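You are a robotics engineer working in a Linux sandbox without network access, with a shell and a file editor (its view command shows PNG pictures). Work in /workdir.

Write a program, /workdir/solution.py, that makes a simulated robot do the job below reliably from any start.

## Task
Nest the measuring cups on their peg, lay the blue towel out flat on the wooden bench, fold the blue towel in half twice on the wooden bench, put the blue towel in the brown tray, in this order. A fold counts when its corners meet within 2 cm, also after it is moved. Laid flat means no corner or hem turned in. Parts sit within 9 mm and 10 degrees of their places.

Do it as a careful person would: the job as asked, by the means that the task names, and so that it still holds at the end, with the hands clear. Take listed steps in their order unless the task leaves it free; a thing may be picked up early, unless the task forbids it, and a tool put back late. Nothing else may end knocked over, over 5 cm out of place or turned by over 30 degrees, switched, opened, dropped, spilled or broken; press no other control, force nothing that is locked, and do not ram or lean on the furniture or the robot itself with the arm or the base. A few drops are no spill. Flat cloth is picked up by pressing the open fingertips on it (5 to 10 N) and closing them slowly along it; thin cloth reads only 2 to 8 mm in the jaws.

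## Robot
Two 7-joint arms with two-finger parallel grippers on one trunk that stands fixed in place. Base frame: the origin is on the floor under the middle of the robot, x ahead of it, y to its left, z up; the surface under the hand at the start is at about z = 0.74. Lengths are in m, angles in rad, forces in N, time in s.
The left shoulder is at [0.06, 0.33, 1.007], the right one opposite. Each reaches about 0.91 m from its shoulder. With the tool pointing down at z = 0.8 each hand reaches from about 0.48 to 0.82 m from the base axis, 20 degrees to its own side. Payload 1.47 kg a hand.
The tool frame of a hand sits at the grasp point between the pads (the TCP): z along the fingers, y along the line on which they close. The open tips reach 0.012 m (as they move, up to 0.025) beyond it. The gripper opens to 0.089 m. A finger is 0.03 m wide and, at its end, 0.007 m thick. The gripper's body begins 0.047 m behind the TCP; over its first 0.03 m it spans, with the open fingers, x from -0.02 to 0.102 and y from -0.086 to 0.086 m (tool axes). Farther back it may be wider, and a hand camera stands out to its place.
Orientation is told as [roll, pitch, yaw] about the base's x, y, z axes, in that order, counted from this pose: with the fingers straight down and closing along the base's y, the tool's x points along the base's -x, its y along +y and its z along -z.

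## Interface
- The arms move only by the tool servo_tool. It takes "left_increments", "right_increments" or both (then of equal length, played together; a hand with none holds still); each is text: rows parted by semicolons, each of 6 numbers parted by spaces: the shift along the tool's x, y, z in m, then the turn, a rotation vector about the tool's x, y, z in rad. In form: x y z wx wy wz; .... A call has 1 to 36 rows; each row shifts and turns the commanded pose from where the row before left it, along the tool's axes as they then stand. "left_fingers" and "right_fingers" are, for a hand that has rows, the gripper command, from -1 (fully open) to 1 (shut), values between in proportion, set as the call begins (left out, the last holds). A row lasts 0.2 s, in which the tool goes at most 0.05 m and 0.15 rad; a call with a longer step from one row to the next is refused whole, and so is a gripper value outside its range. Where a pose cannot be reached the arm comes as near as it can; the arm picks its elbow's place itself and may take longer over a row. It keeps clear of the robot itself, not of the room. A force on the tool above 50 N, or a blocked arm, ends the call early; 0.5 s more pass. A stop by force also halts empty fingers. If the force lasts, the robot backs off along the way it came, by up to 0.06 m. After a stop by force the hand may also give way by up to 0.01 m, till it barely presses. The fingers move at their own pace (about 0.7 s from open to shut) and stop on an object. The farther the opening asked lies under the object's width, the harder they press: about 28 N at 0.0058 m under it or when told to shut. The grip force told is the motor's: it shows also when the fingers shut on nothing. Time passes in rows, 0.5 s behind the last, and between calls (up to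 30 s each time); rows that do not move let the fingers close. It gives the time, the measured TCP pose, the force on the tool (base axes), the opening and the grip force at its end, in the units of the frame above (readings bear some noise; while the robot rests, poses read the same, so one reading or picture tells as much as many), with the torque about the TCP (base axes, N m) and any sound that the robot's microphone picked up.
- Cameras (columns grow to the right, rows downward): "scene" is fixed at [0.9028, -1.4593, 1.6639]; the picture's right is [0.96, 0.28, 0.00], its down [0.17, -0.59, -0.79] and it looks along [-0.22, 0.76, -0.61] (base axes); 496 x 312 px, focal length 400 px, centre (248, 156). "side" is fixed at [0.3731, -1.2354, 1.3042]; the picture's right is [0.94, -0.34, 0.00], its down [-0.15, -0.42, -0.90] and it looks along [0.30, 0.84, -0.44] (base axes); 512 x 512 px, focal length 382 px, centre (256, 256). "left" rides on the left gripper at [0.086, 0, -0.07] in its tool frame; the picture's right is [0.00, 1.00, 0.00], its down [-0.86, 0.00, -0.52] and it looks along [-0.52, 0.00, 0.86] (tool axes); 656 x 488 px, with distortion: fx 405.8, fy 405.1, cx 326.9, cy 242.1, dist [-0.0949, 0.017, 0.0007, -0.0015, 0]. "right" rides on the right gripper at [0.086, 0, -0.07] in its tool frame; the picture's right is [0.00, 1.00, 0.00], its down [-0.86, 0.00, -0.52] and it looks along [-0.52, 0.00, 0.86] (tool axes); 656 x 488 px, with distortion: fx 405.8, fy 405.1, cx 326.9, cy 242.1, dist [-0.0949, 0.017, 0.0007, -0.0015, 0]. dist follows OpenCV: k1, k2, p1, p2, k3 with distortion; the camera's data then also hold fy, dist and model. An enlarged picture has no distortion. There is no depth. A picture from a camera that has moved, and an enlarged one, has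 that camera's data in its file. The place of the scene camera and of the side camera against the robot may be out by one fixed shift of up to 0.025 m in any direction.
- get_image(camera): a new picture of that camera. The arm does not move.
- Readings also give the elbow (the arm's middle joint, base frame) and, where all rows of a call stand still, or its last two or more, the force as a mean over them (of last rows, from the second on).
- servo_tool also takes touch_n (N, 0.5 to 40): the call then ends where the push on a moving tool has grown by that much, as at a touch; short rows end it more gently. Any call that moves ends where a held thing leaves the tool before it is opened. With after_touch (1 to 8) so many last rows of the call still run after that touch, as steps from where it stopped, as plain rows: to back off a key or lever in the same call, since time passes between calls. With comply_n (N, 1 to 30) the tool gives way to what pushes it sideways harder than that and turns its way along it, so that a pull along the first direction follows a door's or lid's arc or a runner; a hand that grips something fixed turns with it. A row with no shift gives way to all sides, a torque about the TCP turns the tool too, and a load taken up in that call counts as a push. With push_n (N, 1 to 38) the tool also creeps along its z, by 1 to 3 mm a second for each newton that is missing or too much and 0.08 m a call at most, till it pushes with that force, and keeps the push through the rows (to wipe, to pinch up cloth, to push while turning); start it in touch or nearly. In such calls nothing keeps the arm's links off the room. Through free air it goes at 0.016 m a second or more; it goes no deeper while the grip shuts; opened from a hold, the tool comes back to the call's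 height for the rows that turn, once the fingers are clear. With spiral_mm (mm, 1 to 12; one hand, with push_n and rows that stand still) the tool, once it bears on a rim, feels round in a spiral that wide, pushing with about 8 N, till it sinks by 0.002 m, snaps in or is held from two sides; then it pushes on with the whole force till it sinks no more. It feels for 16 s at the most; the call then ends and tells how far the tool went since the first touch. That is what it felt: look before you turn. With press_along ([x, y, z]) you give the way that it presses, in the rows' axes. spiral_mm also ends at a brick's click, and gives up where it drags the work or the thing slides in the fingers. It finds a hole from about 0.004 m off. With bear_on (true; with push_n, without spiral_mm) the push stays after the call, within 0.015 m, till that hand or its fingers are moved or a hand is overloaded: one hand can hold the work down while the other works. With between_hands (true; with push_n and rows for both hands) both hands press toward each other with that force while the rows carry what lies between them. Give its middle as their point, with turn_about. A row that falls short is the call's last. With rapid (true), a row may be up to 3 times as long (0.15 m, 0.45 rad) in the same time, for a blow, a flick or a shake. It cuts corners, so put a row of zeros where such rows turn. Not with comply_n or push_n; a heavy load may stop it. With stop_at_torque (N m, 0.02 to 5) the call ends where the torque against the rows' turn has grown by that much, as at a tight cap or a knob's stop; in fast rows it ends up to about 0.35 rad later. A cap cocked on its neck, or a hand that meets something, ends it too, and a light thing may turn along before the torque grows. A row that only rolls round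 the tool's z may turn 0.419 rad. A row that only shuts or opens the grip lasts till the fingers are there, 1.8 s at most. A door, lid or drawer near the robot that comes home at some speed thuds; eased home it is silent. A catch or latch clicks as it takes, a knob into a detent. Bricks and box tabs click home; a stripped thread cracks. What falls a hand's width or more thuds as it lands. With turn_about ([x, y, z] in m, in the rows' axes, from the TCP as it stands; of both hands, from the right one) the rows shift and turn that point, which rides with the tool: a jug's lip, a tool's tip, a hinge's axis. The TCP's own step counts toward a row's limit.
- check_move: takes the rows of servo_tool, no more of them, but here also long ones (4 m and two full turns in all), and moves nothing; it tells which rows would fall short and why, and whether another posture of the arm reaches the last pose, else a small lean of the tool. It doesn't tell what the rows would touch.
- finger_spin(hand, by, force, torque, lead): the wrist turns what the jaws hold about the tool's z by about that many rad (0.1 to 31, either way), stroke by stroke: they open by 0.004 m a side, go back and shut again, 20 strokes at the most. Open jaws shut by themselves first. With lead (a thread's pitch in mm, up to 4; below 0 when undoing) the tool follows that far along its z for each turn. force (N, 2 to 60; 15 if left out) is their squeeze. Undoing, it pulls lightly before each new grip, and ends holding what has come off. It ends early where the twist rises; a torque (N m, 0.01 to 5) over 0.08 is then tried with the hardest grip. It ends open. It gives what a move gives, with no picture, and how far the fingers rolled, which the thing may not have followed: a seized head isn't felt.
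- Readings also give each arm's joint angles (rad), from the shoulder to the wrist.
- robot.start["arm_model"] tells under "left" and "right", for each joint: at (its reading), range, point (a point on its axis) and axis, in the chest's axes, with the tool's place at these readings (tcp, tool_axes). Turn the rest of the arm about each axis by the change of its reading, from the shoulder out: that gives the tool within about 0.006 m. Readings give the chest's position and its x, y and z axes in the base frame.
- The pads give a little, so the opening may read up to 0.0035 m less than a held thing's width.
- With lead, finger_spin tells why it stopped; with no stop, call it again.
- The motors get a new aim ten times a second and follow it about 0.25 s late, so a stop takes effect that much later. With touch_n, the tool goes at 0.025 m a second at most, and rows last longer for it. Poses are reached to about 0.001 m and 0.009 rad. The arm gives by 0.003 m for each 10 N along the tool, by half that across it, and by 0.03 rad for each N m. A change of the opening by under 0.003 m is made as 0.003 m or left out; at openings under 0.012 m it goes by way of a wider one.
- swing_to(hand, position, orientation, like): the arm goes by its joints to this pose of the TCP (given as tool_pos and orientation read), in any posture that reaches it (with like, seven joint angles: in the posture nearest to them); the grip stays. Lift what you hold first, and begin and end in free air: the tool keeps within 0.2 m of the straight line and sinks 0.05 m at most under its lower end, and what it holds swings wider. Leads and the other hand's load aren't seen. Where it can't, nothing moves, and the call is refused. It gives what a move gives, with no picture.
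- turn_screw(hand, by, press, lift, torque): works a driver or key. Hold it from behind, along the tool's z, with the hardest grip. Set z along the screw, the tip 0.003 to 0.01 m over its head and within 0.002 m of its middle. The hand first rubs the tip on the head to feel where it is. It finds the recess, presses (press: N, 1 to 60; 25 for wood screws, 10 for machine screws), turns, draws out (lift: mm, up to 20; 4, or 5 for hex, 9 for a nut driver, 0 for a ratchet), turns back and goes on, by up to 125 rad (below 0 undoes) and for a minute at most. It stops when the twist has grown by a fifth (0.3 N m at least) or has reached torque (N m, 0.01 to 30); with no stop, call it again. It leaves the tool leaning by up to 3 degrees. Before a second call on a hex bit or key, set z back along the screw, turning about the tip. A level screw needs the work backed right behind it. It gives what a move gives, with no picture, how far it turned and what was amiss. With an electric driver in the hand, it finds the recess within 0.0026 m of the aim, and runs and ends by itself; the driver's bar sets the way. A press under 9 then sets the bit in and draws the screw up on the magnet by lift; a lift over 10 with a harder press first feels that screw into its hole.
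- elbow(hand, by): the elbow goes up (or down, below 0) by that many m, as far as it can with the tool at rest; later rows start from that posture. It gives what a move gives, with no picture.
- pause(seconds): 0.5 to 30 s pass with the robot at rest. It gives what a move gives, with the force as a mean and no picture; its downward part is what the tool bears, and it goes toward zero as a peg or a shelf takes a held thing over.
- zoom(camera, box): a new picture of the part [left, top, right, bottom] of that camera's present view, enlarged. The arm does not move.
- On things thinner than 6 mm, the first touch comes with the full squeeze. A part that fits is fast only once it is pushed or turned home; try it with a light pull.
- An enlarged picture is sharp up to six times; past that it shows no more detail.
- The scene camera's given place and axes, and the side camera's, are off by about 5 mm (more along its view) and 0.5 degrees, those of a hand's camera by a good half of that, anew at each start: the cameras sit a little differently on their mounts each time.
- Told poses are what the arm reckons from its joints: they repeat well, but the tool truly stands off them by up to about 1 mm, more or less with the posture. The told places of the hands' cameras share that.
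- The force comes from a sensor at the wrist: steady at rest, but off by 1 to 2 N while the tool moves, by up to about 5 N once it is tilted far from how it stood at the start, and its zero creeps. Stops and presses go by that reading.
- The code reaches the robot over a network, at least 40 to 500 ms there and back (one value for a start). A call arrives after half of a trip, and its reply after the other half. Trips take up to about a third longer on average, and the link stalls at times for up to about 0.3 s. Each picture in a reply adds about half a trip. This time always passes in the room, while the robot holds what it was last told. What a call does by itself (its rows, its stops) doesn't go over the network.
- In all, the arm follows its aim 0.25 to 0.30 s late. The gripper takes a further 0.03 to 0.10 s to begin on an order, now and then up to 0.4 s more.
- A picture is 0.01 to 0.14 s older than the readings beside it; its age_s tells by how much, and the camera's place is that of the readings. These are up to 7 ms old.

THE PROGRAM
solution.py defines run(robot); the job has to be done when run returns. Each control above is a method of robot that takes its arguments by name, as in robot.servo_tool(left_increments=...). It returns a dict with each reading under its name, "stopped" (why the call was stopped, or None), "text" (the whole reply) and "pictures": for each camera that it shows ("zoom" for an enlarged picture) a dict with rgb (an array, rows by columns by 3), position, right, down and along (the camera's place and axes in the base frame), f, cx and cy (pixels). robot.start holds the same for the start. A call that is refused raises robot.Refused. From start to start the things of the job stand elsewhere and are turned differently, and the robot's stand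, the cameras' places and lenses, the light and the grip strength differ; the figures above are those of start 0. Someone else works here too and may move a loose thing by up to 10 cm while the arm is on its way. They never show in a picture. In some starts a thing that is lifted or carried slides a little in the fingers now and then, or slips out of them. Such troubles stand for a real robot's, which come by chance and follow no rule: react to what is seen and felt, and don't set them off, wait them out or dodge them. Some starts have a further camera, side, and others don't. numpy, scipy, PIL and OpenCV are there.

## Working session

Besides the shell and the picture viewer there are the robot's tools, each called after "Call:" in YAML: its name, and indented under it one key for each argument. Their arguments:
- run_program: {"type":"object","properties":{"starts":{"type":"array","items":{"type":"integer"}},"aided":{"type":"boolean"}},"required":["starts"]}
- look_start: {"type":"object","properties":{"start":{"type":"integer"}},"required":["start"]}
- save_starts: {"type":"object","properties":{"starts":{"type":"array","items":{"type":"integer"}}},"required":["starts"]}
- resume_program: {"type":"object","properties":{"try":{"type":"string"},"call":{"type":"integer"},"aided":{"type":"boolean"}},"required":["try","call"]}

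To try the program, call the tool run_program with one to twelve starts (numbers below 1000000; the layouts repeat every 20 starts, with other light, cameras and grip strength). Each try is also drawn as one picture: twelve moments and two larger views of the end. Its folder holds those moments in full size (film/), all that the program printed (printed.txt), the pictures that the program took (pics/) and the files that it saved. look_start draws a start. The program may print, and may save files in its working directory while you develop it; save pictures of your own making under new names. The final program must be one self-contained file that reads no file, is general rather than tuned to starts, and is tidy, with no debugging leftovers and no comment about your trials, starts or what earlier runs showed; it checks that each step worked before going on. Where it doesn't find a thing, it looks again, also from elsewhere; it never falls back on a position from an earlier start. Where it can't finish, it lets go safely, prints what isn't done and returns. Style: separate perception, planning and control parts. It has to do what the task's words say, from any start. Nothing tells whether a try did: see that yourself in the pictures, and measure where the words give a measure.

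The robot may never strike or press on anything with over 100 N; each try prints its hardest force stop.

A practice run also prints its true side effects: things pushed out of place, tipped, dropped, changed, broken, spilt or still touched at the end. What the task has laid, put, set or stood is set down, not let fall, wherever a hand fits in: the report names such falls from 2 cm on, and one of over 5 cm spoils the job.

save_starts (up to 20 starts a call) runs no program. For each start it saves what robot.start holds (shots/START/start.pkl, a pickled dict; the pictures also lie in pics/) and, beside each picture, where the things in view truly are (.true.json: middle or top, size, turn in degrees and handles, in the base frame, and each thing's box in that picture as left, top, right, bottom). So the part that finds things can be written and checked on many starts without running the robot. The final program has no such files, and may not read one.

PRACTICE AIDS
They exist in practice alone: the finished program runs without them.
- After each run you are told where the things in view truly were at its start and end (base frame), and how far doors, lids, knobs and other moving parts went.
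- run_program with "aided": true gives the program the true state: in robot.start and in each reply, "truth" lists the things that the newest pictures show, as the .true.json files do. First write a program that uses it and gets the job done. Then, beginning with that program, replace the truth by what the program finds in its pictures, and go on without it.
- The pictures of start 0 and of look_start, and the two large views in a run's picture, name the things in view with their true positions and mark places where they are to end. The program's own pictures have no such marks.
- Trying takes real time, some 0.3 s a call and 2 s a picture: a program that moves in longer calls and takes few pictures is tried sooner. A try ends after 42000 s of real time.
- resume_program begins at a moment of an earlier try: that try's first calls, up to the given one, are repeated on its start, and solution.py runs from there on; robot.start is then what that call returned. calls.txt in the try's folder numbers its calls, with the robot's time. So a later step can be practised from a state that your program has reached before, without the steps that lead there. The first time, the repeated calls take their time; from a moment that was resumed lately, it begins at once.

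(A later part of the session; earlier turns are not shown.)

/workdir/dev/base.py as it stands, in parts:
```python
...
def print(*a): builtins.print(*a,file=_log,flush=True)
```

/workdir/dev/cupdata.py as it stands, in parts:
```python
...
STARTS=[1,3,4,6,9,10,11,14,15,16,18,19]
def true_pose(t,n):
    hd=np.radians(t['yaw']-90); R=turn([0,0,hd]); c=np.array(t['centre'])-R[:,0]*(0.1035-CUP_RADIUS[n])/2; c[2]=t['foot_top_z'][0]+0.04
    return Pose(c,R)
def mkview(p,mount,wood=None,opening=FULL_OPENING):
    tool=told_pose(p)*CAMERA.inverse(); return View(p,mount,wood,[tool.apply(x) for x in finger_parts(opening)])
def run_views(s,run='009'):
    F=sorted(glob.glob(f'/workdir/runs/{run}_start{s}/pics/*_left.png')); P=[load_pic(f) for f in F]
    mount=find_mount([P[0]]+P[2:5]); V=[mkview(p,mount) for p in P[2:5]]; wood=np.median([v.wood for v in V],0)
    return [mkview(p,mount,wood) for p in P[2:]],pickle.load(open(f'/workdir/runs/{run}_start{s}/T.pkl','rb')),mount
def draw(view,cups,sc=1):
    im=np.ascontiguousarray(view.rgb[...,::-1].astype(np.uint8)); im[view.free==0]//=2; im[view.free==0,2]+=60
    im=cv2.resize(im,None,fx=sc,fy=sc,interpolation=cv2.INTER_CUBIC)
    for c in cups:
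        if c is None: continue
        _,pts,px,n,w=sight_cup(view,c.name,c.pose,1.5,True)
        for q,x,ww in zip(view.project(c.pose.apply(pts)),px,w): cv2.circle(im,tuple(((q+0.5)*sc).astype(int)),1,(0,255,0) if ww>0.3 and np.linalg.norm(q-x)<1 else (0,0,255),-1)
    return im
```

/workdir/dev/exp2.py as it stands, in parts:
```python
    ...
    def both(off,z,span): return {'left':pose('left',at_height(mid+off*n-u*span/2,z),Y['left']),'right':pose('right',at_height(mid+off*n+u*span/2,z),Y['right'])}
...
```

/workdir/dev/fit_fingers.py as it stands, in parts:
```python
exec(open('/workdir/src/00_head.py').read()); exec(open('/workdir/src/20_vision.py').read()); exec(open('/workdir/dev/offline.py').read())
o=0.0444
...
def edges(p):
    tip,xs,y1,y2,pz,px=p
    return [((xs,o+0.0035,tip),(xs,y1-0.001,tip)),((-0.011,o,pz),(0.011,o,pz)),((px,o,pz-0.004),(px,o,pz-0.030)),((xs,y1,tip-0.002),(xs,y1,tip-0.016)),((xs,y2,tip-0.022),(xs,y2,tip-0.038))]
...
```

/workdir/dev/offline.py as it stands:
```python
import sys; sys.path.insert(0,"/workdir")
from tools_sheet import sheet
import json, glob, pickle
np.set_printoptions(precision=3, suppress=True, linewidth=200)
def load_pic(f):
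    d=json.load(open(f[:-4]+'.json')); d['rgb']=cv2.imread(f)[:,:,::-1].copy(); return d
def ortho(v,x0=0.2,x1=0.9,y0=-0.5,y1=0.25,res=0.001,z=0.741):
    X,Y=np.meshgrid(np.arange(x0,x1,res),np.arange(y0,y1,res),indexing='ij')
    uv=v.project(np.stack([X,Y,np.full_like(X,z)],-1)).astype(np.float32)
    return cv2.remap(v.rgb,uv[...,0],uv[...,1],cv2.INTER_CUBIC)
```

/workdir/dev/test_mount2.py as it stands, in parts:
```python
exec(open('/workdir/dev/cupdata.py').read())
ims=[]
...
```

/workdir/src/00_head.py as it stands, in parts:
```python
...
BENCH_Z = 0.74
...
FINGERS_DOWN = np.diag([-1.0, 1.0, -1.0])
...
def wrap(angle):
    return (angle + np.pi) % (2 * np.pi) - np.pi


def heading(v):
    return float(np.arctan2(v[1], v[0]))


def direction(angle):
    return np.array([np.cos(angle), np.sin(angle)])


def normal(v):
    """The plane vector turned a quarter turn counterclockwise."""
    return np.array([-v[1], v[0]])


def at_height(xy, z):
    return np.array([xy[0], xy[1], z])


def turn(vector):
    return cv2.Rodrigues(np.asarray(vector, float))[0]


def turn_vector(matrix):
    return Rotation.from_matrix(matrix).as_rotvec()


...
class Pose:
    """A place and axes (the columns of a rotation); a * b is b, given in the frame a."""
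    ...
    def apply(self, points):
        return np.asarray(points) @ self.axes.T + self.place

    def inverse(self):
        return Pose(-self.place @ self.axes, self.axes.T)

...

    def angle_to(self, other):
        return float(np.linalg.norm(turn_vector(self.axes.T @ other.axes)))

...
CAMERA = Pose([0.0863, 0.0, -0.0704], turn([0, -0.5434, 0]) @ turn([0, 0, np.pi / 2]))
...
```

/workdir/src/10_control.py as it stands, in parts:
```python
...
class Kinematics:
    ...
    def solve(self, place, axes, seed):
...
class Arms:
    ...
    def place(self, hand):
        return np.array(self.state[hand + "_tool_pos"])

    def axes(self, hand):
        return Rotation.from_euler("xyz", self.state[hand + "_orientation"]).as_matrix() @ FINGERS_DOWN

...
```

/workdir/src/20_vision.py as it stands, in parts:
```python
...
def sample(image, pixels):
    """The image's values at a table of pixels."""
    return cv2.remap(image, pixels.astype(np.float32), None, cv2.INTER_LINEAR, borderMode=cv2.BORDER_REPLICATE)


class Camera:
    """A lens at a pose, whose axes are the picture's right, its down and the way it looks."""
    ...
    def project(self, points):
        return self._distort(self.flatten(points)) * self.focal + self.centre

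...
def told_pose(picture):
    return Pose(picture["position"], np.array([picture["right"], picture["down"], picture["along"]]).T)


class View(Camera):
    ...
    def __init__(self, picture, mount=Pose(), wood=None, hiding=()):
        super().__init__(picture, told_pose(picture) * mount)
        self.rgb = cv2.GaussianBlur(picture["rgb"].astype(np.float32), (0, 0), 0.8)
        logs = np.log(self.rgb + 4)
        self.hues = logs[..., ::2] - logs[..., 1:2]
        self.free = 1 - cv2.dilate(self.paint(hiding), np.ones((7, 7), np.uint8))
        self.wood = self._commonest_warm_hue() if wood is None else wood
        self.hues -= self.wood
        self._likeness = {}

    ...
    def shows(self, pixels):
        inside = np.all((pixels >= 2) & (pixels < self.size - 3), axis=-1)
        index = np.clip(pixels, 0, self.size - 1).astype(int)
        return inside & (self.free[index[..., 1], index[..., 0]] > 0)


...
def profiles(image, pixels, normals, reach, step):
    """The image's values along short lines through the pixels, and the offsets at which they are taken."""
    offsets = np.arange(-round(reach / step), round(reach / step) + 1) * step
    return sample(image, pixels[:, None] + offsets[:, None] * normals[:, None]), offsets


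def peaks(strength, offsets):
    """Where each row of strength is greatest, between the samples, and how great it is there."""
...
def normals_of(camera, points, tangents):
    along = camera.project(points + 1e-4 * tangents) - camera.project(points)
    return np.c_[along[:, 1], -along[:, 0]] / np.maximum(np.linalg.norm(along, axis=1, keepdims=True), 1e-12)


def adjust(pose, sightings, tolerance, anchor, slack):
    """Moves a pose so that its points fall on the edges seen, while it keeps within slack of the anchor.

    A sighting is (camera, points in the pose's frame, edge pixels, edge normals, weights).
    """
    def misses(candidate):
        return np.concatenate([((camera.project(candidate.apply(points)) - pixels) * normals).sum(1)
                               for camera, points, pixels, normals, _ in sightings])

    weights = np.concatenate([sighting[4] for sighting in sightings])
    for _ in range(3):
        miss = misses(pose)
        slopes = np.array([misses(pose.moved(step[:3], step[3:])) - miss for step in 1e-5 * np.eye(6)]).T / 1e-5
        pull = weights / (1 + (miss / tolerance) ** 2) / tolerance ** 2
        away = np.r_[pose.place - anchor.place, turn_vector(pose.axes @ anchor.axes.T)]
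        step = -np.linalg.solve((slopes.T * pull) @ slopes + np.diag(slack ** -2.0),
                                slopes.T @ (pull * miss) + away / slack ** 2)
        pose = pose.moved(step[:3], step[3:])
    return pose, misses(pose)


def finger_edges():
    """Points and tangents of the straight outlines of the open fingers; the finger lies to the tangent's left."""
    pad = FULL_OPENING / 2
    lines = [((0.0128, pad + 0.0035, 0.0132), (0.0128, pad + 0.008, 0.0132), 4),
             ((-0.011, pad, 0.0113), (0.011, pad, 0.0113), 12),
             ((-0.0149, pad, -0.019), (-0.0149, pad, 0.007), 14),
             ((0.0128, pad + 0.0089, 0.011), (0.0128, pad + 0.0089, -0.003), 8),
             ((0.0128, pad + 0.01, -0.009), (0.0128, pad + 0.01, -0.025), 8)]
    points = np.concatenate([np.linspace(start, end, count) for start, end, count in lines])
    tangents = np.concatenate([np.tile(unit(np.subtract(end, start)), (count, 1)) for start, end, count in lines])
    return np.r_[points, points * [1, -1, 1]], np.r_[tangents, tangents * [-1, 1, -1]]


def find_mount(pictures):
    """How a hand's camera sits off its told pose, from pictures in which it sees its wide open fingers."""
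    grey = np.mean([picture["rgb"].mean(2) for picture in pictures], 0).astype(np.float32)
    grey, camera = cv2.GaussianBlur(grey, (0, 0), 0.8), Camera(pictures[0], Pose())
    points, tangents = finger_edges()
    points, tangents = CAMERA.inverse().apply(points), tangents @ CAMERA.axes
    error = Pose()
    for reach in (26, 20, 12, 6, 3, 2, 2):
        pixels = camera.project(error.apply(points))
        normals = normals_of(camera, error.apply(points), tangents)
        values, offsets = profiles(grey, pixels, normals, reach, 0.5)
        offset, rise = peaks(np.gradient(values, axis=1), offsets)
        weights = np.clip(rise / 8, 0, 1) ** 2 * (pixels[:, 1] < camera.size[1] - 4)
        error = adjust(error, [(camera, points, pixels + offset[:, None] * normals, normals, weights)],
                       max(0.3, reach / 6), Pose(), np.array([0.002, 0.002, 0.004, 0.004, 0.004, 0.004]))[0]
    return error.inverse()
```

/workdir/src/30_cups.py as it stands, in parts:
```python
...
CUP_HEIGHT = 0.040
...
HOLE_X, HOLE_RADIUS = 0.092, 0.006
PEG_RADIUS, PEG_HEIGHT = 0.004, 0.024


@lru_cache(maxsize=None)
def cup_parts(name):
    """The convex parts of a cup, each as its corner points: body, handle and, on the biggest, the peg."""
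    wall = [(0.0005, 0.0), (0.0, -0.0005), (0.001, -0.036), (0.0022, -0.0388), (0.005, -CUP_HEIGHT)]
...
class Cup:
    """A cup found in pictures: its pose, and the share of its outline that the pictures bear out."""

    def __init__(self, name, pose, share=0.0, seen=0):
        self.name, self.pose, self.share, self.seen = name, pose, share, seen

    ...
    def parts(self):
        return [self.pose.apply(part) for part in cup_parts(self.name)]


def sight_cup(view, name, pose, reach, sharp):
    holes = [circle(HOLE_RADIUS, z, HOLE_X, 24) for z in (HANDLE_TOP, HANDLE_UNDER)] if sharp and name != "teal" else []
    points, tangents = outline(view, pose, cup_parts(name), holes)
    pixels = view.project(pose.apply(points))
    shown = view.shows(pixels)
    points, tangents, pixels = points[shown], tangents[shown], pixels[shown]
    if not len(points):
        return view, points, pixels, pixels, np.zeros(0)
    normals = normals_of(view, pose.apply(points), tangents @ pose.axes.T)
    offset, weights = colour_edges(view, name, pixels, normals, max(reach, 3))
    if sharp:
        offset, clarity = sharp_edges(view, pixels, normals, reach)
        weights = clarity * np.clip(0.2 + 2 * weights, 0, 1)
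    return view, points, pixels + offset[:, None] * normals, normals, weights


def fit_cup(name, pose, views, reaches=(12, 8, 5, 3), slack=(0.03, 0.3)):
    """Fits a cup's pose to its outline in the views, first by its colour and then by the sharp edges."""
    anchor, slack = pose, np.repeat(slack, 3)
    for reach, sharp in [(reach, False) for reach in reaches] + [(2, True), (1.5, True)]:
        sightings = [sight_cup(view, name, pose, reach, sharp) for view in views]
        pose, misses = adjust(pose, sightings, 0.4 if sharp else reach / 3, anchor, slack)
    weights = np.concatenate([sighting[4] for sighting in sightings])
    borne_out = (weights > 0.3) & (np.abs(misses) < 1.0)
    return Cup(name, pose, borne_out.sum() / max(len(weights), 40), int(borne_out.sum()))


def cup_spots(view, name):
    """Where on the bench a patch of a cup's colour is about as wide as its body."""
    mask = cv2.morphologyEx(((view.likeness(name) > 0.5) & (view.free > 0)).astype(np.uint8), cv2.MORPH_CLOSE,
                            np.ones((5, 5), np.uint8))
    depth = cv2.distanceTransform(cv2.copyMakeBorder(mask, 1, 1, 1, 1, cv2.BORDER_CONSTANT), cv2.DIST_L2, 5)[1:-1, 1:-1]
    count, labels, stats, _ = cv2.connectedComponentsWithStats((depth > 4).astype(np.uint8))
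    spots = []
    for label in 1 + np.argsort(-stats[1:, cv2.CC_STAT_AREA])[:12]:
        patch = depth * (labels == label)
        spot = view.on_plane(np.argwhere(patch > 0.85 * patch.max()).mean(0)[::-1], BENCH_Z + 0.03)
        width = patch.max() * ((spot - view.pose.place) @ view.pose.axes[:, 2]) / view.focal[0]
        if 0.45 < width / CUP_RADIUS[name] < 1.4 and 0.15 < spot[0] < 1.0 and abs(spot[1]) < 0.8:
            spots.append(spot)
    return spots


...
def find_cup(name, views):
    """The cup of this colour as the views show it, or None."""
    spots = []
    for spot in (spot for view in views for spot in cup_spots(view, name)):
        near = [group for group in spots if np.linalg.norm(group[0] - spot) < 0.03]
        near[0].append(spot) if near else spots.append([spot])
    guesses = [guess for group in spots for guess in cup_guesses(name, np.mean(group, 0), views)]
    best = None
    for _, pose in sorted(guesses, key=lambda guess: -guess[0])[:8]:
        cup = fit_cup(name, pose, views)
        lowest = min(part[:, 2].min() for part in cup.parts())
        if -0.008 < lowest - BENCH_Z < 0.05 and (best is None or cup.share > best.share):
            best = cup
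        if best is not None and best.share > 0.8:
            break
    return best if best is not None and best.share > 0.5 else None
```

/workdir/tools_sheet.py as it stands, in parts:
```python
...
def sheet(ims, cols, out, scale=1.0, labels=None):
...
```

```bash
cd /workdir; python3 - <<'E'
p='/workdir/src/20_vision.py'; s=open(p).read()
i=s.index('def find_mount')
s=s[:i]+'''class Mount:
    """How a hand's camera sits off its told pose, found from things of known shape in its pictures."""

    SLACK = np.array([0.003, 0.003, 0.005, 0.003, 0.003, 0.003])

    def __init__(self, pictures, tools):
        """The pictures show the wide open fingers; tools are the hand's poses as they were taken."""
        grey = np.mean([picture["rgb"].mean(2) for picture in pictures], 0).astype(np.float32)
        grey, self.camera = cv2.GaussianBlur(grey, (0, 0), 0.8), Camera(pictures[0], Pose())
        points, tangents = finger_edges()
        points = np.mean([(told_pose(picture).inverse() * tool).apply(points) for picture, tool in zip(pictures, tools)], 0)
        self.error = Pose()
        for reach in (30, 22, 12, 6, 3, 2):
            pixels = self.camera.project(self.error.apply(points))
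            normals = normals_of(self.camera, self.error.apply(points), tangents @ CAMERA.axes)
            values, offsets = profiles(grey, pixels, normals, reach, 0.5)
            offset, rise = peaks(np.gradient(values, axis=1), offsets)
            weights = 0.25 * np.clip(rise / 8, 0, 1) ** 2 * (pixels[:, 1] < self.camera.size[1] - 4)
            self.fingers = (self.camera, points, pixels + offset[:, None] * normals, normals, weights)
            self.error = adjust(self.error, [self.fingers], max(0.8, reach / 6), Pose(), self.SLACK)[0]

    @property
    def pose(self):
        return self.error.inverse()

    def refine(self, sightings, tolerance):
        """Takes in sightings of things at known poses, as (pose, sighting), and corrects their views."""
        seen = [(self.camera, (view.told.inverse() * pose).apply(points), pixels, normals, 0.25 * weights)
                for pose, (view, points, pixels, normals, weights) in sightings]
        self.error = adjust(self.error, [self.fingers] + seen, tolerance, Pose(), self.SLACK)[0]
        for _, (view, *_) in sightings:
            view.pose = view.told * self.pose
'''
s=s.replace('''        super().__init__(picture, told_pose(picture) * mount)
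''','''        self.told = told_pose(picture)
        super().__init__(picture, self.told * mount)
''')
open(p,'w').write(s)
p='/workdir/src/30_cups.py'; s=open(p).read()
i=s.index('def fit_cup'); j=s.index('def cup_spots')
s=s[:i]+'''def fit_cup(name, pose, views, reaches=(12, 8, 5, 3), slack=FREE, sharp=True):
    """Fits a cup's pose to its outline in the views, first by its colour and then by the sharp edges."""
    anchor = pose
    for reach, by_sharp in [(reach, False) for reach in reaches] + [(2, True), (1.5, True)] * sharp:
        sightings = [sight_cup(view, name, pose, reach, by_sharp) for view in views]
        pose, _ = adjust(pose, sightings, 0.4 if by_sharp else reach / 3, anchor, slack)
    borne_out = [(weights > 0.3) & (np.linalg.norm(view.project(pose.apply(points)) - pixels, axis=1) < 2.5)
                 for view, points, pixels, _, weights in (sight_cup(view, name, pose, 5, False) for view in views)]
    borne_out = np.concatenate(borne_out)
    return Cup(name, pose, borne_out.sum() / max(len(borne_out), 40))


def stood_flat(cup):
    """The cup's pose set level on the bench or the board, if that is about how it stands, else None."""
    level = min(BENCH_Z, BENCH_Z + BOARD_THICK, key=lambda z: abs(z + CUP_HEIGHT - cup.pose.place[2])) + CUP_HEIGHT
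    if cup.tilt > 0.1 or abs(level - cup.pose.place[2]) > 0.008:
        return None
    return Pose(at_height(cup.pose.place, level), turn([0, 0, heading(cup.pose.axes[:, 0])]))


def refine_mount(mount, views, cups):
    """Corrects a camera's mount until the cups that stand flat agree in all its views."""
    poses = {cup.name: stood_flat(cup) for cup in cups if stood_flat(cup)}
    for reach, sharp in ((8, False), (5, False), (3, False), (2, True), (2, True), (1.5, True), (1.5, True)):
        tolerance, seen = 0.5 if sharp else reach / 3, []
        for name, pose in poses.items():
            sightings = [sight_cup(view, name, pose, reach, sharp) for view in views]
            poses[name] = adjust(pose, sightings, tolerance, pose, LEVEL)[0]
            seen += [(poses[name], sighting) for sighting in sightings]
        mount.refine(seen, tolerance)


'''+s[j:]
s=s.replace('''PEG_RADIUS, PEG_HEIGHT = 0.004, 0.024
''','''PEG_RADIUS, PEG_HEIGHT = 0.004, 0.024
BOARD_THICK = 0.012
# How far a fit may stray from its first guess: along x, y, z (m) and about them (rad).
FREE = np.array([0.03, 0.03, 0.03, 0.3, 0.3, 0.3])
LEVEL = np.array([0.03, 0.03, 1e-5, 1e-4, 1e-4, 0.3])
''')
s=s.replace('''share=0.0, seen=0):
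        self.name, self.pose, self.share, self.seen = name, pose, share, seen''','''share=0.0):
        self.name, self.pose, self.share = name, pose, share''')
s=s.replace("cup = fit_cup(name, pose, views)","cup = fit_cup(name, pose, views, sharp=False)").replace("best.share > 0.8:","best.share > 0.9:")
open(p,'w').write(s)
E
python3 - <<'E'
p='/workdir/dev/cupdata.py'; s=open(p).read()
i=s.index('def run_views'); j=s.index('def draw')
s=s[:i]+'''def run_views(s,run='009'):
    F=sorted(glob.glob(f'/workdir/runs/{run}_start{s}/pics/*_left.png')); P=[load_pic(f) for f in F]
    st=pickle.load(open(f'/workdir/shots/{s}/start.pkl','rb')); tool=Pose(st['left_tool_pos'],Rotation.from_euler('xyz',st['left_orientation']).as_matrix()@FINGERS_DOWN)
    d=told_pose(P[0]).inverse()*tool; Q=[P[0]]+P[2:5]
    mount=Mount(Q,[told_pose(p)*d for p in Q]); V=[mkview(p,mount.pose) for p in P[2:5]]; wood=np.median([v.wood for v in V],0)
    return [mkview(p,mount.pose,wood) for p in P[2:]],pickle.load(open(f'/workdir/runs/{run}_start{s}/T.pkl','rb')),mount
'''+s[j:]
open(p,'w').write(s)
E
cat > dev/test_cups.py <<'E'
exec(open('/workdir/dev/cupdata.py').read())
ims=[];E=[]
for s in STARTS:
    V,T,m=run_views(s); f=lambda m:(np.r_[m.place,turn_vector(m.axes)]*1000).round(1); m0=f(m.pose)
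    C=[find_cup(n,V[:3]) for n in N]; refine_mount(m,V[:3],[c for c in C if c]); print(s,m0,f(m.pose),[c and round(float(c.share),2) for c in C])
    for v in V: v.pose=v.told*m.pose
    for k,(n,c) in enumerate(zip(N,C)):
        tp=true_pose(T[n],n)
        if c is None: print('   ',n,'NONE'); continue
        c1=fit_cup(n,c.pose,V[:3],(5,3)); c2=fit_cup(n,c1.pose,V[:3]+[V[3+k]],(5,3)); c3=fit_cup(n,c1.pose,[V[3+k]],(5,3)); C[k]=c2
        if not T[n]['tilt']:
            e=[np.r_[(x.pose.place-tp.place)*1000,np.degrees(x.tilt),np.degrees(wrap(heading(x.pose.axes[:,0])-heading(tp.axes[:,0]))),x.share] for x in (c1,c2,c3)]; E.append(e)
            if abs(e[1][:5]).max()>1.8 or abs(e[2][:5]).max()>3: print('     ',n,np.round(e,1).tolist())
        else: print('      tilted',n,T[n]['tilt'],[round(float(np.degrees(x.tilt)),1) for x in (c1,c2,c3)])
    ims.append(draw(V[0],C))
print(np.mean(E,0)); print(np.std(E,0))
sheet(ims[:6],3,'/workdir/tmp/a.png',1.0)
E
python3 dev/test_cups.py
```

```text
1 [-1.3  2.3  4.6 -1.5  0.5  2.7] [-0.8  2.   4.7 -4.4 -3.6  2.7] [0.92, 0.9, 0.94, 0.98, 0.92]
      tilted yellow 13 [12.9, 13.0, 12.9]
      orange [[0.4, -3.5, -1.0, 2.8, 0.6, 1.0], [0.0, -2.9, -0.9, 0.3, 0.2, 1.0], [0.0, -2.7, -0.5, 0.5, 0.1, 0.9]]
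      white [[-0.3, -3.0, -0.2, 0.4, 0.0, 1.0], [-0.6, -2.3, 0.9, 0.8, 0.2, 1.0], [-0.9, -2.0, 0.1, 0.4, 0.2, 1.0]]
3 [-0.2 -0.2 -4.6  0.6 -1.3 -4.6] [-0.3 -0.2 -4.5  0.9  0.3 -4.1] [0.97, 0.79, 0.96, 0.99, 0.97]
      tilted yellow 14 [13.6, 14.3, 15.2]
      tilted orange 20 [19.3, 20.0, 20.9]
      white [[-0.8, -0.8, 0.9, 0.2, -0.3, 1.0], [-0.1, 0.7, -0.4, 1.9, -0.1, 0.9], [0.3, 0.7, 1.1, 0.8, -0.2, 0.9]]
4 [-0.8  1.9  0.9 -0.9 -0.2  1.3] [-0.5  2.   0.9 -0.5 -3.2  1.2] [0.95, 0.98, 0.98, 1.0, 0.94]
      tilted orange 19 [18.6, 18.8, 19.1]
6 [-0.6 -1.4  0.7  0.5  0.8  1. ] [-0.8 -1.5  0.7 -0.2  2.7  1. ] [0.96, 0.93, 0.92, 0.99, 0.89]
      tilted yellow 17 [17.1, 17.6, 17.7]
      tilted orange 16 [15.2, 15.5, 16.1]
9 [ 1.3 -2.5 -4.1  1.   0.5  0.1] [ 1.1 -2.4 -4.1  2.2  2.   0.4] [0.97, 0.99, 0.92, 0.97, 1.0]
      tilted white 88 [89.3, 88.6, 88.3]
10 [-0.4  7.2  1.2 -1.8 -0.2  0.3] [-0.2  7.7  1.1  2.5 -1.9  0.3] [0.96, 0.87, 0.94, 1.0, 0.91]
      yellow [[-4.7, 4.3, -34.9, 164.4, 1.9, 0.8], [-4.3, 4.5, -34.0, 163.5, 1.5, 0.7], [-2.5, 3.7, -34.2, 160.9, 6.1, 0.5]]
      tilted orange 21 [22.1, 20.5, 20.4]
11 [  0.9  -1.5 -10.1   0.7   0.9   1.7] [  0.6  -1.3 -10.2   2.4   3.8   1.8] [0.98, 0.93, 0.94, 0.99, 0.94]
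      tilted orange 19 [18.6, 19.2, 19.3]
14 [ 1.7 -1.4 -5.5  0.7  0.7 -1. ] [ 1.8 -1.5 -5.5 -0.5  0.3 -0.7] [0.94, 0.98, 0.99, 0.99, 0.97]
      pink [[-0.1, -2.2, -0.7, 0.9, -0.3, 1.0], [-0.0, -1.8, -0.3, 0.9, -0.5, 1.0], [0.2, -1.6, 0.4, 0.6, -0.4, 1.0]]
      tilted orange 16 [15.9, 16.7, 15.4]
15 [-0.2  3.3  5.5 -1.5 -0.1 -1.1] [-0.2  3.2  5.6 -1.9 -0.3 -1.4] [0.94, 0.85, 0.93, 0.96, 0.89]
      teal [[1.0, 6.3, 3.7, 7.3, 2.0, 0.9], [0.3, 5.0, 6.7, 7.5, 2.0, 0.8], [-2.1, 1.5, -0.1, 1.6, 0.4, 0.9]]
      yellow [[1.8, 1.0, 6.0, 4.1, 1.4, 0.8], [1.0, 2.4, 5.3, 3.1, 1.5, 0.8], [-1.4, 2.4, 0.5, 1.0, 0.5, 0.9]]
      pink [[-0.8, 2.2, 7.0, 4.4, 0.4, 0.9], [-0.5, 2.1, 5.2, 4.3, 0.2, 0.9], [-1.0, 2.1, 0.7, 1.2, -0.3, 1.0]]
      tilted orange 16 [17.3, 17.1, 17.0]
      white [[-2.5, -0.1, 13.2, 6.4, -0.8, 0.8], [-1.7, -0.7, 11.3, 5.2, 0.0, 0.8], [-2.1, -1.5, 4.3, 8.8, 0.1, 0.8]]
16 [-4.1 -0.5 -5.3  0.1 -1.2  0. ] [-4.3 -0.3 -5.4  2.3  0.5  0.1] [0.97, 0.91, 0.94, 0.98, 0.98]
      tilted yellow 14 [13.2, 13.4, 13.6]
      orange [[-0.2, -1.4, -1.7, 1.1, -0.0, 1.0], [-1.3, -2.0, 0.1, 0.9, -0.5, 1.0], [-1.3, -1.9, 1.0, 0.7, -0.4, 1.0]]
18 [ 2.8 -0.3 -1.4 -0.   2.5  2.9] [ 2.6  0.  -1.5  3.2  3.6  3. ] [0.98, 0.93, 1.0, 1.0, 0.96]
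      teal [[0.9, 0.8, -1.5, 1.7, -0.1, 1.0], [1.5, -0.2, -0.2, 2.1, -0.1, 0.9], [1.5, -0.0, 0.4, 0.7, 0.0, 0.9]]
      tilted yellow 16 [16.1, 16.3, 16.5]
19 [-0.8  1.1  2.1 -1.  -1.1 -2.4] [-0.9  1.1  2.1 -0.9  0.2 -2. ] [0.99, 0.95, 0.94, 0.98, 0.94]
      tilted yellow 16 [15.7, 16.0, 15.7]
[[-0.212 -0.22  -0.703  5.421  0.099  0.952]
 [-0.242 -0.215 -0.101  4.785  0.093  0.925]
 [-0.323 -0.251 -0.551  4.411  0.144  0.913]]
[[ 1.147  1.655  5.852 23.761  0.613  0.05 ]
 [ 0.982  1.507  5.522 23.691  0.502  0.07 ]
 [ 0.907  1.226  5.083 23.362  0.935  0.093]]
```

```bash
cd /workdir; python3 - <<'E'
p='/workdir/src/20_vision.py'; s=open(p).read()
i=s.index('def adjust'); j=s.index('def finger_edges')
s=s[:i]+'''class Sighting:
    """Points of a thing, in its own frame, and the edges at which a camera sees them."""

    def __init__(self, camera, points, pixels, normals, weights):
        self.camera, self.points, self.pixels, self.normals, self.weights = camera, points, pixels, normals, weights

    def misses(self, pose):
        return ((self.camera.project(pose.apply(self.points)) - self.pixels) * self.normals).sum(1)


def least_misses(misses, weights, tolerance, values, slack):
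    """The values, kept within slack of zero, that make the misses least; misses far past the tolerance count little."""
    for _ in range(3):
        miss = misses(values)
        slopes = np.array([misses(values + step) - miss for step in 1e-6 * np.eye(len(values))]).T / 1e-6
        pull = weights / (tolerance ** 2 + miss ** 2)
        values = values - np.linalg.solve((slopes.T * pull) @ slopes + np.diag(slack ** -2.0),
                                          slopes.T @ (pull * miss) + values / slack ** 2)
    return values


def adjust(pose, sightings, tolerance, anchor, slack):
    """Moves a pose so that its points fall on the edges seen, while it keeps within slack of the anchor."""
    def misses(values):
        moved = anchor.moved(values[:3], values[3:])
        return np.concatenate([sighting.misses(moved) for sighting in sightings])

    values = least_misses(misses, np.concatenate([sighting.weights for sighting in sightings]), tolerance,
                          pose.offset_from(anchor), slack)
    return anchor.moved(values[:3], values[3:])


'''+s[j:]
s=s.replace("self.fingers = (self.camera, points,","self.fingers = Sighting(self.camera, points,").replace("Pose(), self.SLACK)[0]\n\n    @property","Pose(), self.SLACK)\n\n    @property")
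i=s.index('    def refine(')
s=s[:i]+'''    def refine(self, things, tolerance):
        """Fits the mount along with the poses of things, each given as (pose, anchor, slack, sightings)."""
        def poses(values):
            return [anchor.moved(part[:3], part[3:]) for anchor, part in zip(anchors, values.reshape(-1, 6))]

        def misses(values):
            error, *moved = poses(values)
            return np.concatenate([self.fingers.misses(error)] + [
                sighting.misses(sighting.camera.pose * error * sighting.camera.told.inverse() * pose)
                for pose, thing in zip(moved, things) for sighting in thing[3]])

        unknowns = [(self.error, Pose(), self.SLACK)] + [thing[:3] for thing in things]
        anchors = [anchor for _, anchor, _ in unknowns]
        weights = [self.fingers.weights] + [0.25 * sighting.weights for thing in things for sighting in thing[3]]
        self.error, *moved = poses(least_misses(
            misses, np.concatenate(weights), tolerance,
            np.concatenate([pose.offset_from(anchor) for pose, anchor, _ in unknowns]),
            np.concatenate([slack for _, _, slack in unknowns])))
        return moved
'''
open(p,'w').write(s)
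p='/workdir/src/00_head.py'; s=open(p).read()
s=s.replace('''    def angle_to(''','''    def offset_from(self, other):
        """The shift and twist by which the other pose is moved onto this one."""
        return np.r_[self.place - other.place, turn_vector(self.axes @ other.axes.T)]

    def angle_to(''')
open(p,'w').write(s)
p='/workdir/src/30_cups.py'; s=open(p).read()
s=s.replace("return view, points, pixels, pixels, np.zeros(0)","return Sighting(view, points, pixels, pixels, np.zeros(0))").replace("return view, points, pixels + offset[:, None] * normals, normals, weights","return Sighting(view, points, pixels + offset[:, None] * normals, normals, weights)")
i=s.index('def fit_cup'); j=s.index('def cup_spots')
s=s[:i]+'''def borne_out(name, pose, views, sharp=False):
    """The share of a cup's outline at this pose that the views show where it should be."""
    sightings = [sight_cup(view, name, pose, 2 if sharp else 5, sharp) for view in views]
    agree = np.concatenate([(sighting.weights > 0.3) & (np.abs(sighting.misses(pose)) < (0.8 if sharp else 2.5))
                            for sighting in sightings])
    return agree.sum() / max(len(agree), 40)


def fit_cup(name, pose, views, reaches=(12, 8, 5, 3), slack=FREE, sharp=True):
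    """Fits a cup's pose to its outline in the views, first by its colour and then by the sharp edges."""
    anchor = pose
    for reach, by_sharp in [(reach, False) for reach in reaches] + [(2, True), (1.5, True)] * sharp:
        sightings = [sight_cup(view, name, pose, reach, by_sharp) for view in views]
        pose = adjust(pose, sightings, 0.4 if by_sharp else reach / 3, anchor, slack)
    return Cup(name, pose, borne_out(name, pose, views))


def levelled(pose):
    return Pose(pose.place, turn([0, 0, heading(pose.axes[:, 0])]))


def refine_mount(mount, views, cups):
    """Corrects a camera's mount until the cups agree in all its views."""
    poses = [cup.pose for cup in cups]
    holds = [(levelled(cup.pose), UPRIGHT) if cup.tilt < 0.16 else (cup.pose, FREE) for cup in cups]
    for reach, sharp in ((8, False), (4, False), (2, True), (1.5, True), (1.5, True)):
        poses = mount.refine([(pose, *hold, [sight_cup(view, cup.name, pose, reach, sharp) for view in views])
                              for cup, pose, hold in zip(cups, poses, holds)], 0.5 if sharp else reach / 3)
        for view in views:
            view.pose = view.told * mount.pose


'''+s[j:]
s=s.replace("LEVEL = np.array([0.03, 0.03, 1e-5, 1e-4, 1e-4, 0.3])","UPRIGHT = np.array([0.03, 0.03, 0.03, 0.002, 0.002, 0.3])")
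i=s.index('    best = None\n    for _, pose')
s=s[:i]+'''    best, best_worth = None, 0.55
    for _, pose in sorted(guesses, key=lambda guess: -guess[0])[:8]:
        cup = fit_cup(name, pose, views, sharp=False)
        lowest = min(part[:, 2].min() for part in cup.parts())
        worth = cup.share - 0.1 * (cup.tilt > 2.0)
        if -0.016 < lowest - BENCH_Z < 0.05 and worth > best_worth:
            best, best_worth = cup, worth
        if best_worth > 0.9:
            break
    return best
'''
open(p,'w').write(s)
p='/workdir/dev/cupdata.py'; s=open(p).read()
s=s.replace("_,pts,px,n,w=sight_cup(view,c.name,c.pose,1.5,True)","g=sight_cup(view,c.name,c.pose,1.5,True); pts,px,w=g.points,g.pixels,g.weights")
open(p,'w').write(s)
E
sed -i 's/C=\[find_cup(n,V\[:3\]) for n in N\]; refine_mount(m,V\[:3\],\[c for c in C if c\]);/t0=time.time(); C=[find_cup(n,V[:3]) for n in N]; refine_mount(m,V[:3],[c for c in C if c]); C=[find_cup(n,V[:3]) for n in N]; print("%.1fs"%(time.time()-t0),end=" ");/; /else: print(.      tilted/d' dev/test_cups.py; python3 dev/test_cups.py
```

```text
1.8s 1 [-1.3  2.3  4.6 -1.5  0.5  2.7] [-0.7  2.1  4.7 -4.1 -4.   4. ] [0.99, 0.94, 1.0, 0.99, 0.98]
      orange [[0.3, -3.8, -1.5, 2.1, 0.5, 1.0], [0.0, -3.0, -1.1, 0.2, 0.1, 1.0], [0.1, -2.7, -0.5, 0.5, 0.0, 0.9]]
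      white [[-0.1, -3.0, -0.5, 0.3, -0.1, 1.0], [-0.7, -2.4, 1.2, 0.9, 0.0, 1.0], [-0.9, -2.0, 0.1, 0.4, 0.1, 1.0]]
2.1s 3 [-0.2 -0.2 -4.6  0.6 -1.3 -4.7] [-0.5 -0.2 -4.6  0.1  0.6 -6.2] [0.96, 0.81, 0.99, 1.0, 0.97]
      pink [[-0.9, -2.1, 2.5, 0.9, -0.1, 1.0], [-0.2, -1.6, 1.0, 2.0, 0.1, 1.0], [-0.2, -1.1, 0.5, 1.2, 0.1, 1.0]]
      white [[-1.5, -0.6, 1.9, 0.8, -0.2, 1.0], [-0.0, 1.1, -0.5, 1.8, -0.1, 0.9], [0.3, 0.8, 1.2, 0.8, -0.1, 0.9]]
1.5s 4 [-0.8  1.9  0.9 -1.  -0.2  1.3] [-0.5  2.   0.9 -0.5 -3.3  1.7] [0.97, 0.98, 1.0, 1.0, 0.94]
1.5s 6 [-0.6 -1.4  0.7  0.5  0.7  1. ] [-0.9 -1.5  0.7 -0.1  2.8  0.6] [0.96, 0.94, 1.0, 0.99, 0.96]
1.8s 9 [ 1.3 -2.5 -4.1  1.1  0.5  0.1] [ 1.  -2.4 -4.2  2.4  2.4 -0.4] [0.97, 0.98, 0.96, 0.97, 1.0]
1.7s 10 [-0.4  7.2  1.2 -1.8 -0.2  0.3] [-0.1  7.6  1.1  2.1 -2.   0.6] [0.96, 0.9, 0.94, 1.0, 0.92]
1.9s 11 [  0.9  -1.5 -10.1   0.7   0.9   1.7] [  0.5  -1.3 -10.2   1.9   3.8   1.6] [0.99, 0.93, 0.98, 1.0, 0.89]
1.8s 14 [ 1.7 -1.4 -5.5  0.7  0.7 -1. ] [ 1.7 -1.5 -5.5 -0.3  0.6 -1.4] [0.94, 0.98, 1.0, 1.0, 0.97]
      pink [[0.0, -2.2, -0.7, 0.8, -0.2, 1.0], [0.0, -1.8, -0.4, 0.8, -0.4, 1.0], [0.2, -1.5, 0.4, 0.7, -0.4, 1.0]]
2.1s 15 [-0.2  3.3  5.5 -1.5 -0.1 -1.1] [-0.5  4.   5.2  6.6  2.2 -1.7] [1.0, 0.94, 1.0, 0.98, 0.92]
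1.8s 16 [-4.1 -0.5 -5.3  0.1 -1.2  0. ] [-4.3 -0.3 -5.4  2.6  0.7 -0.2] [0.96, 0.92, 0.95, 0.97, 0.98]
      orange [[-0.1, -1.4, -2.1, 1.1, -0.0, 1.0], [-1.2, -2.0, -0.1, 1.0, -0.5, 0.9], [-1.3, -1.9, 1.0, 0.5, -0.4, 0.9]]
1.7s 18 [ 2.8 -0.3 -1.4 -0.   2.5  2.9] [ 2.7  0.  -1.5  3.2  3.5  3.1] [0.98, 0.93, 1.0, 0.99, 0.97]
      teal [[0.8, 0.7, -1.1, 1.8, -0.1, 1.0], [1.5, -0.2, -0.1, 1.8, -0.1, 0.9], [1.5, -0.1, 0.2, 1.0, -0.0, 0.9]]
1.6s 19 [-0.8  1.1  2.1 -1.1 -1.1 -2.4] [-1.   1.1  2.1 -0.7  0.5 -3.2] [0.99, 0.94, 0.97, 0.98, 0.96]
[[-0.098 -0.537 -0.59   1.5    0.004  0.96 ]
 [-0.167 -0.438  0.127  0.879  0.014  0.94 ]
 [-0.167 -0.366  0.17   0.719  0.03   0.924]]
[[0.82  1.114 1.609 1.271 0.374 0.04 ]
 [0.741 1.054 0.693 0.444 0.294 0.045]
 [0.758 0.993 0.639 0.343 0.3   0.068]]
```

```bash
cd /workdir; python3 - <<'E'
import pickle,numpy as np
np.set_printoptions(precision=3,suppress=True)
st=pickle.load(open('shots/0/start.pkl','rb')); m=st['arm_model']['left']
for k in m: print(k,np.array(m[k]).tolist())
E
cat > src/35_bench.py <<'E'


# ----------------------------------------------------------------------------
# Perception: the bench from above
# ----------------------------------------------------------------------------
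BOARD_SIZE, TRAY_SIZE, TRAY_HEIGHT, TRAY_FLOOR = (0.36, 0.23), (0.29, 0.225), 0.035, 0.006


class Grid:
    """A level map of the bench: rows run along x and columns along y."""

    def __init__(self, step, low=(0.1, -0.8), high=(1.1, 0.75)):
        self.step, self.low = step, np.array(low)
        self.xy = np.dstack(np.meshgrid(*(np.arange(a, b, step) for a, b in zip(low, high)), indexing="ij"))

    def cells(self, xy):
        """Plane points as (column, row)."""
        return ((np.asarray(xy)[..., :2] - self.low) / self.step)[..., ::-1]

    def points(self, cells):
        return np.asarray(cells, float)[..., ::-1] * self.step + self.low

    def likeness(self, views, z, *colours):
        """For each group of colours, the mean likeness of the cells at this height; then how many views show them."""
        points = np.dstack([self.xy, np.full(self.xy.shape[:2], z)])
        sums, count = np.zeros((len(colours),) + points.shape[:2], np.float32), np.zeros(points.shape[:2], np.float32)
        for view in views:
            pixels = view.project(points)
            shown = view.shows(pixels) & ((points - view.pose.place) @ view.pose.axes[:, 2] > 0.05)
            sums += [sample(view.likeness(*names), pixels) * shown for names in colours]
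            count += shown
        return (*(sums / np.maximum(count, 1)), count)


class Rectangle:
    """A rectangle in the plane: its middle, the heading of its first side, and the lengths of both."""

    def __init__(self, middle, angle, size):
        self.middle, self.angle, self.size = np.array(middle[:2], float), float(angle), np.array(size, float)
        self.axes = np.array([direction(angle), normal(direction(angle))])

    def local(self, points):
        return (np.asarray(points)[..., :2] - self.middle) @ self.axes.T

    def at(self, local):
        return self.middle + np.asarray(local) @ self.axes

    def corners(self):
        return self.at(np.array([[1, 1], [-1, 1], [-1, -1], [1, -1]]) * self.size / 2)

    def gap(self, points):
        """How far each point lies outside; below zero inside."""
        beyond = np.abs(self.local(points)) - self.size / 2
        return np.linalg.norm(np.maximum(beyond, 0), axis=-1) + np.minimum(beyond.max(-1), 0)


def best_rectangle(grid, worth, size, angles):
    """The rectangle of this size that holds the most worth, and its mean worth."""
    best, side = (None, -np.inf), int(np.hypot(*worth.shape))
    for angle in angles:
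        frame = Rectangle(grid.xy.mean((0, 1)), angle, size)
        to_cells = np.c_[frame.axes.T[::-1], grid.cells(frame.at(np.full(2, -side / 2 * grid.step)))]
        turned = cv2.warpAffine(worth, to_cells, (side, side), flags=cv2.INTER_LINEAR | cv2.WARP_INVERSE_MAP)
        _, mean, _, cell = cv2.minMaxLoc(cv2.blur(turned, tuple(int(length / grid.step / 2) * 2 + 1 for length in size)))
        if mean > best[1]:
            best = Rectangle(frame.at((np.array(cell) - side / 2) * grid.step), angle, size), mean
    return best


def find_rectangle(views, colour, z, size):
    """A flat thing of known colour and size on the bench, or None."""
    grid = Grid(0.005)
    own, wood, count = grid.likeness(views, z, (colour,), ("wood",))
    rows = np.flatnonzero((wood > 0.6).sum(1) > 40)
    on_bench = (grid.xy[..., 0] >= grid.xy[rows[0], 0, 0]) if len(rows) else True
    worth = (np.where(on_bench, own - 0.3 - 0.7 * wood, -1) * (count > 0)).astype(np.float32)
    coarse, _ = best_rectangle(grid, worth, size, np.arange(-np.pi / 2, np.pi / 2, 0.1))
    found, mean = best_rectangle(grid, worth, size, coarse.angle + np.arange(-0.08, 0.09, 0.02))
    return found if mean > 0.08 else None
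E
cat > dev/test_rect.py <<'E'
exec(open('/workdir/dev/cupdata.py').read()); exec(open('/workdir/src/35_bench.py').read())
for s in STARTS:
    V,T,m=run_views(s); t=time.time(); b=find_rectangle(V[:3],'grey',0.752,BOARD_SIZE)
    print(s,b and ((b.middle-T['cup']['centre'][:2]).round(3),round(np.degrees(b.angle)-T['cup']['yaw']-90,1)),round(time.time()-t,2))
E
python3 dev/test_rect.py
```

```text
at [0.90967, -0.55763, -0.30823, 2.12599, -0.16109, 1.55195, -2.49198]
range [[-3.05433, 3.05433], [-2.02458, 2.05949], [-3.05433, 3.05433], [-0.05236, 3.15905], [-3.05433, 3.05433], [-1.65806, 3.10669], [-3.05433, 3.05433]]
point [[0.06, 0.33, 0.0], [0.06, 0.33, 0.0], [-0.0352, 0.4524, 0.2486], [0.0034, 0.4286, 0.2751], [0.2849, 0.2308, 0.3451], [0.2849, 0.2308, 0.3451], [0.3455, 0.1848, 0.2482]]
axis [[0.0, 0.0, -1.0], [0.7892, 0.6141, 0.0], [0.3249, -0.4176, -0.8485], [0.594, 0.7883, -0.1605], [-0.7967, 0.6041, 0.0188], [0.6043, 0.7968, -0.0001], [-0.0001, 0.0001, 1.0]]
slides [False, False, False, False, False, False, False]
tcp [0.3455, 0.1848, 0.0984]
tool_axes [[-1.0, -0.0009, -0.0001], [-0.0009, 1.0, -0.0001], [0.0001, -0.0001, -1.0]]
1 (array([-0.001, -0.002]), np.float64(-1.1)) 0.16
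3 (array([ 0.001, -0.001]), np.float64(-0.6)) 0.09
4 (array([ 0.001, -0.001]), np.float64(-0.5)) 0.09
6 (array([ 0.002, -0.002]), np.float64(-1.5)) 0.09
9 (array([0.   , 0.002]), np.float64(0.1)) 0.09
10 (array([-0.   , -0.001]), np.float64(-0.3)) 0.08
11 (array([-0.006,  0.002]), np.float64(-0.2)) 0.08
14 (array([ 0.001, -0.002]), np.float64(1.3)) 0.07
15 (array([-0.001,  0.002]), np.float64(0.1)) 0.08
16 (array([-0.002, -0.   ]), np.float64(0.1)) 0.08
18 (array([-0.   ,  0.001]), np.float64(0.5)) 0.08
19 (array([0.003, 0.002]), np.float64(1.1)) 0.08
```

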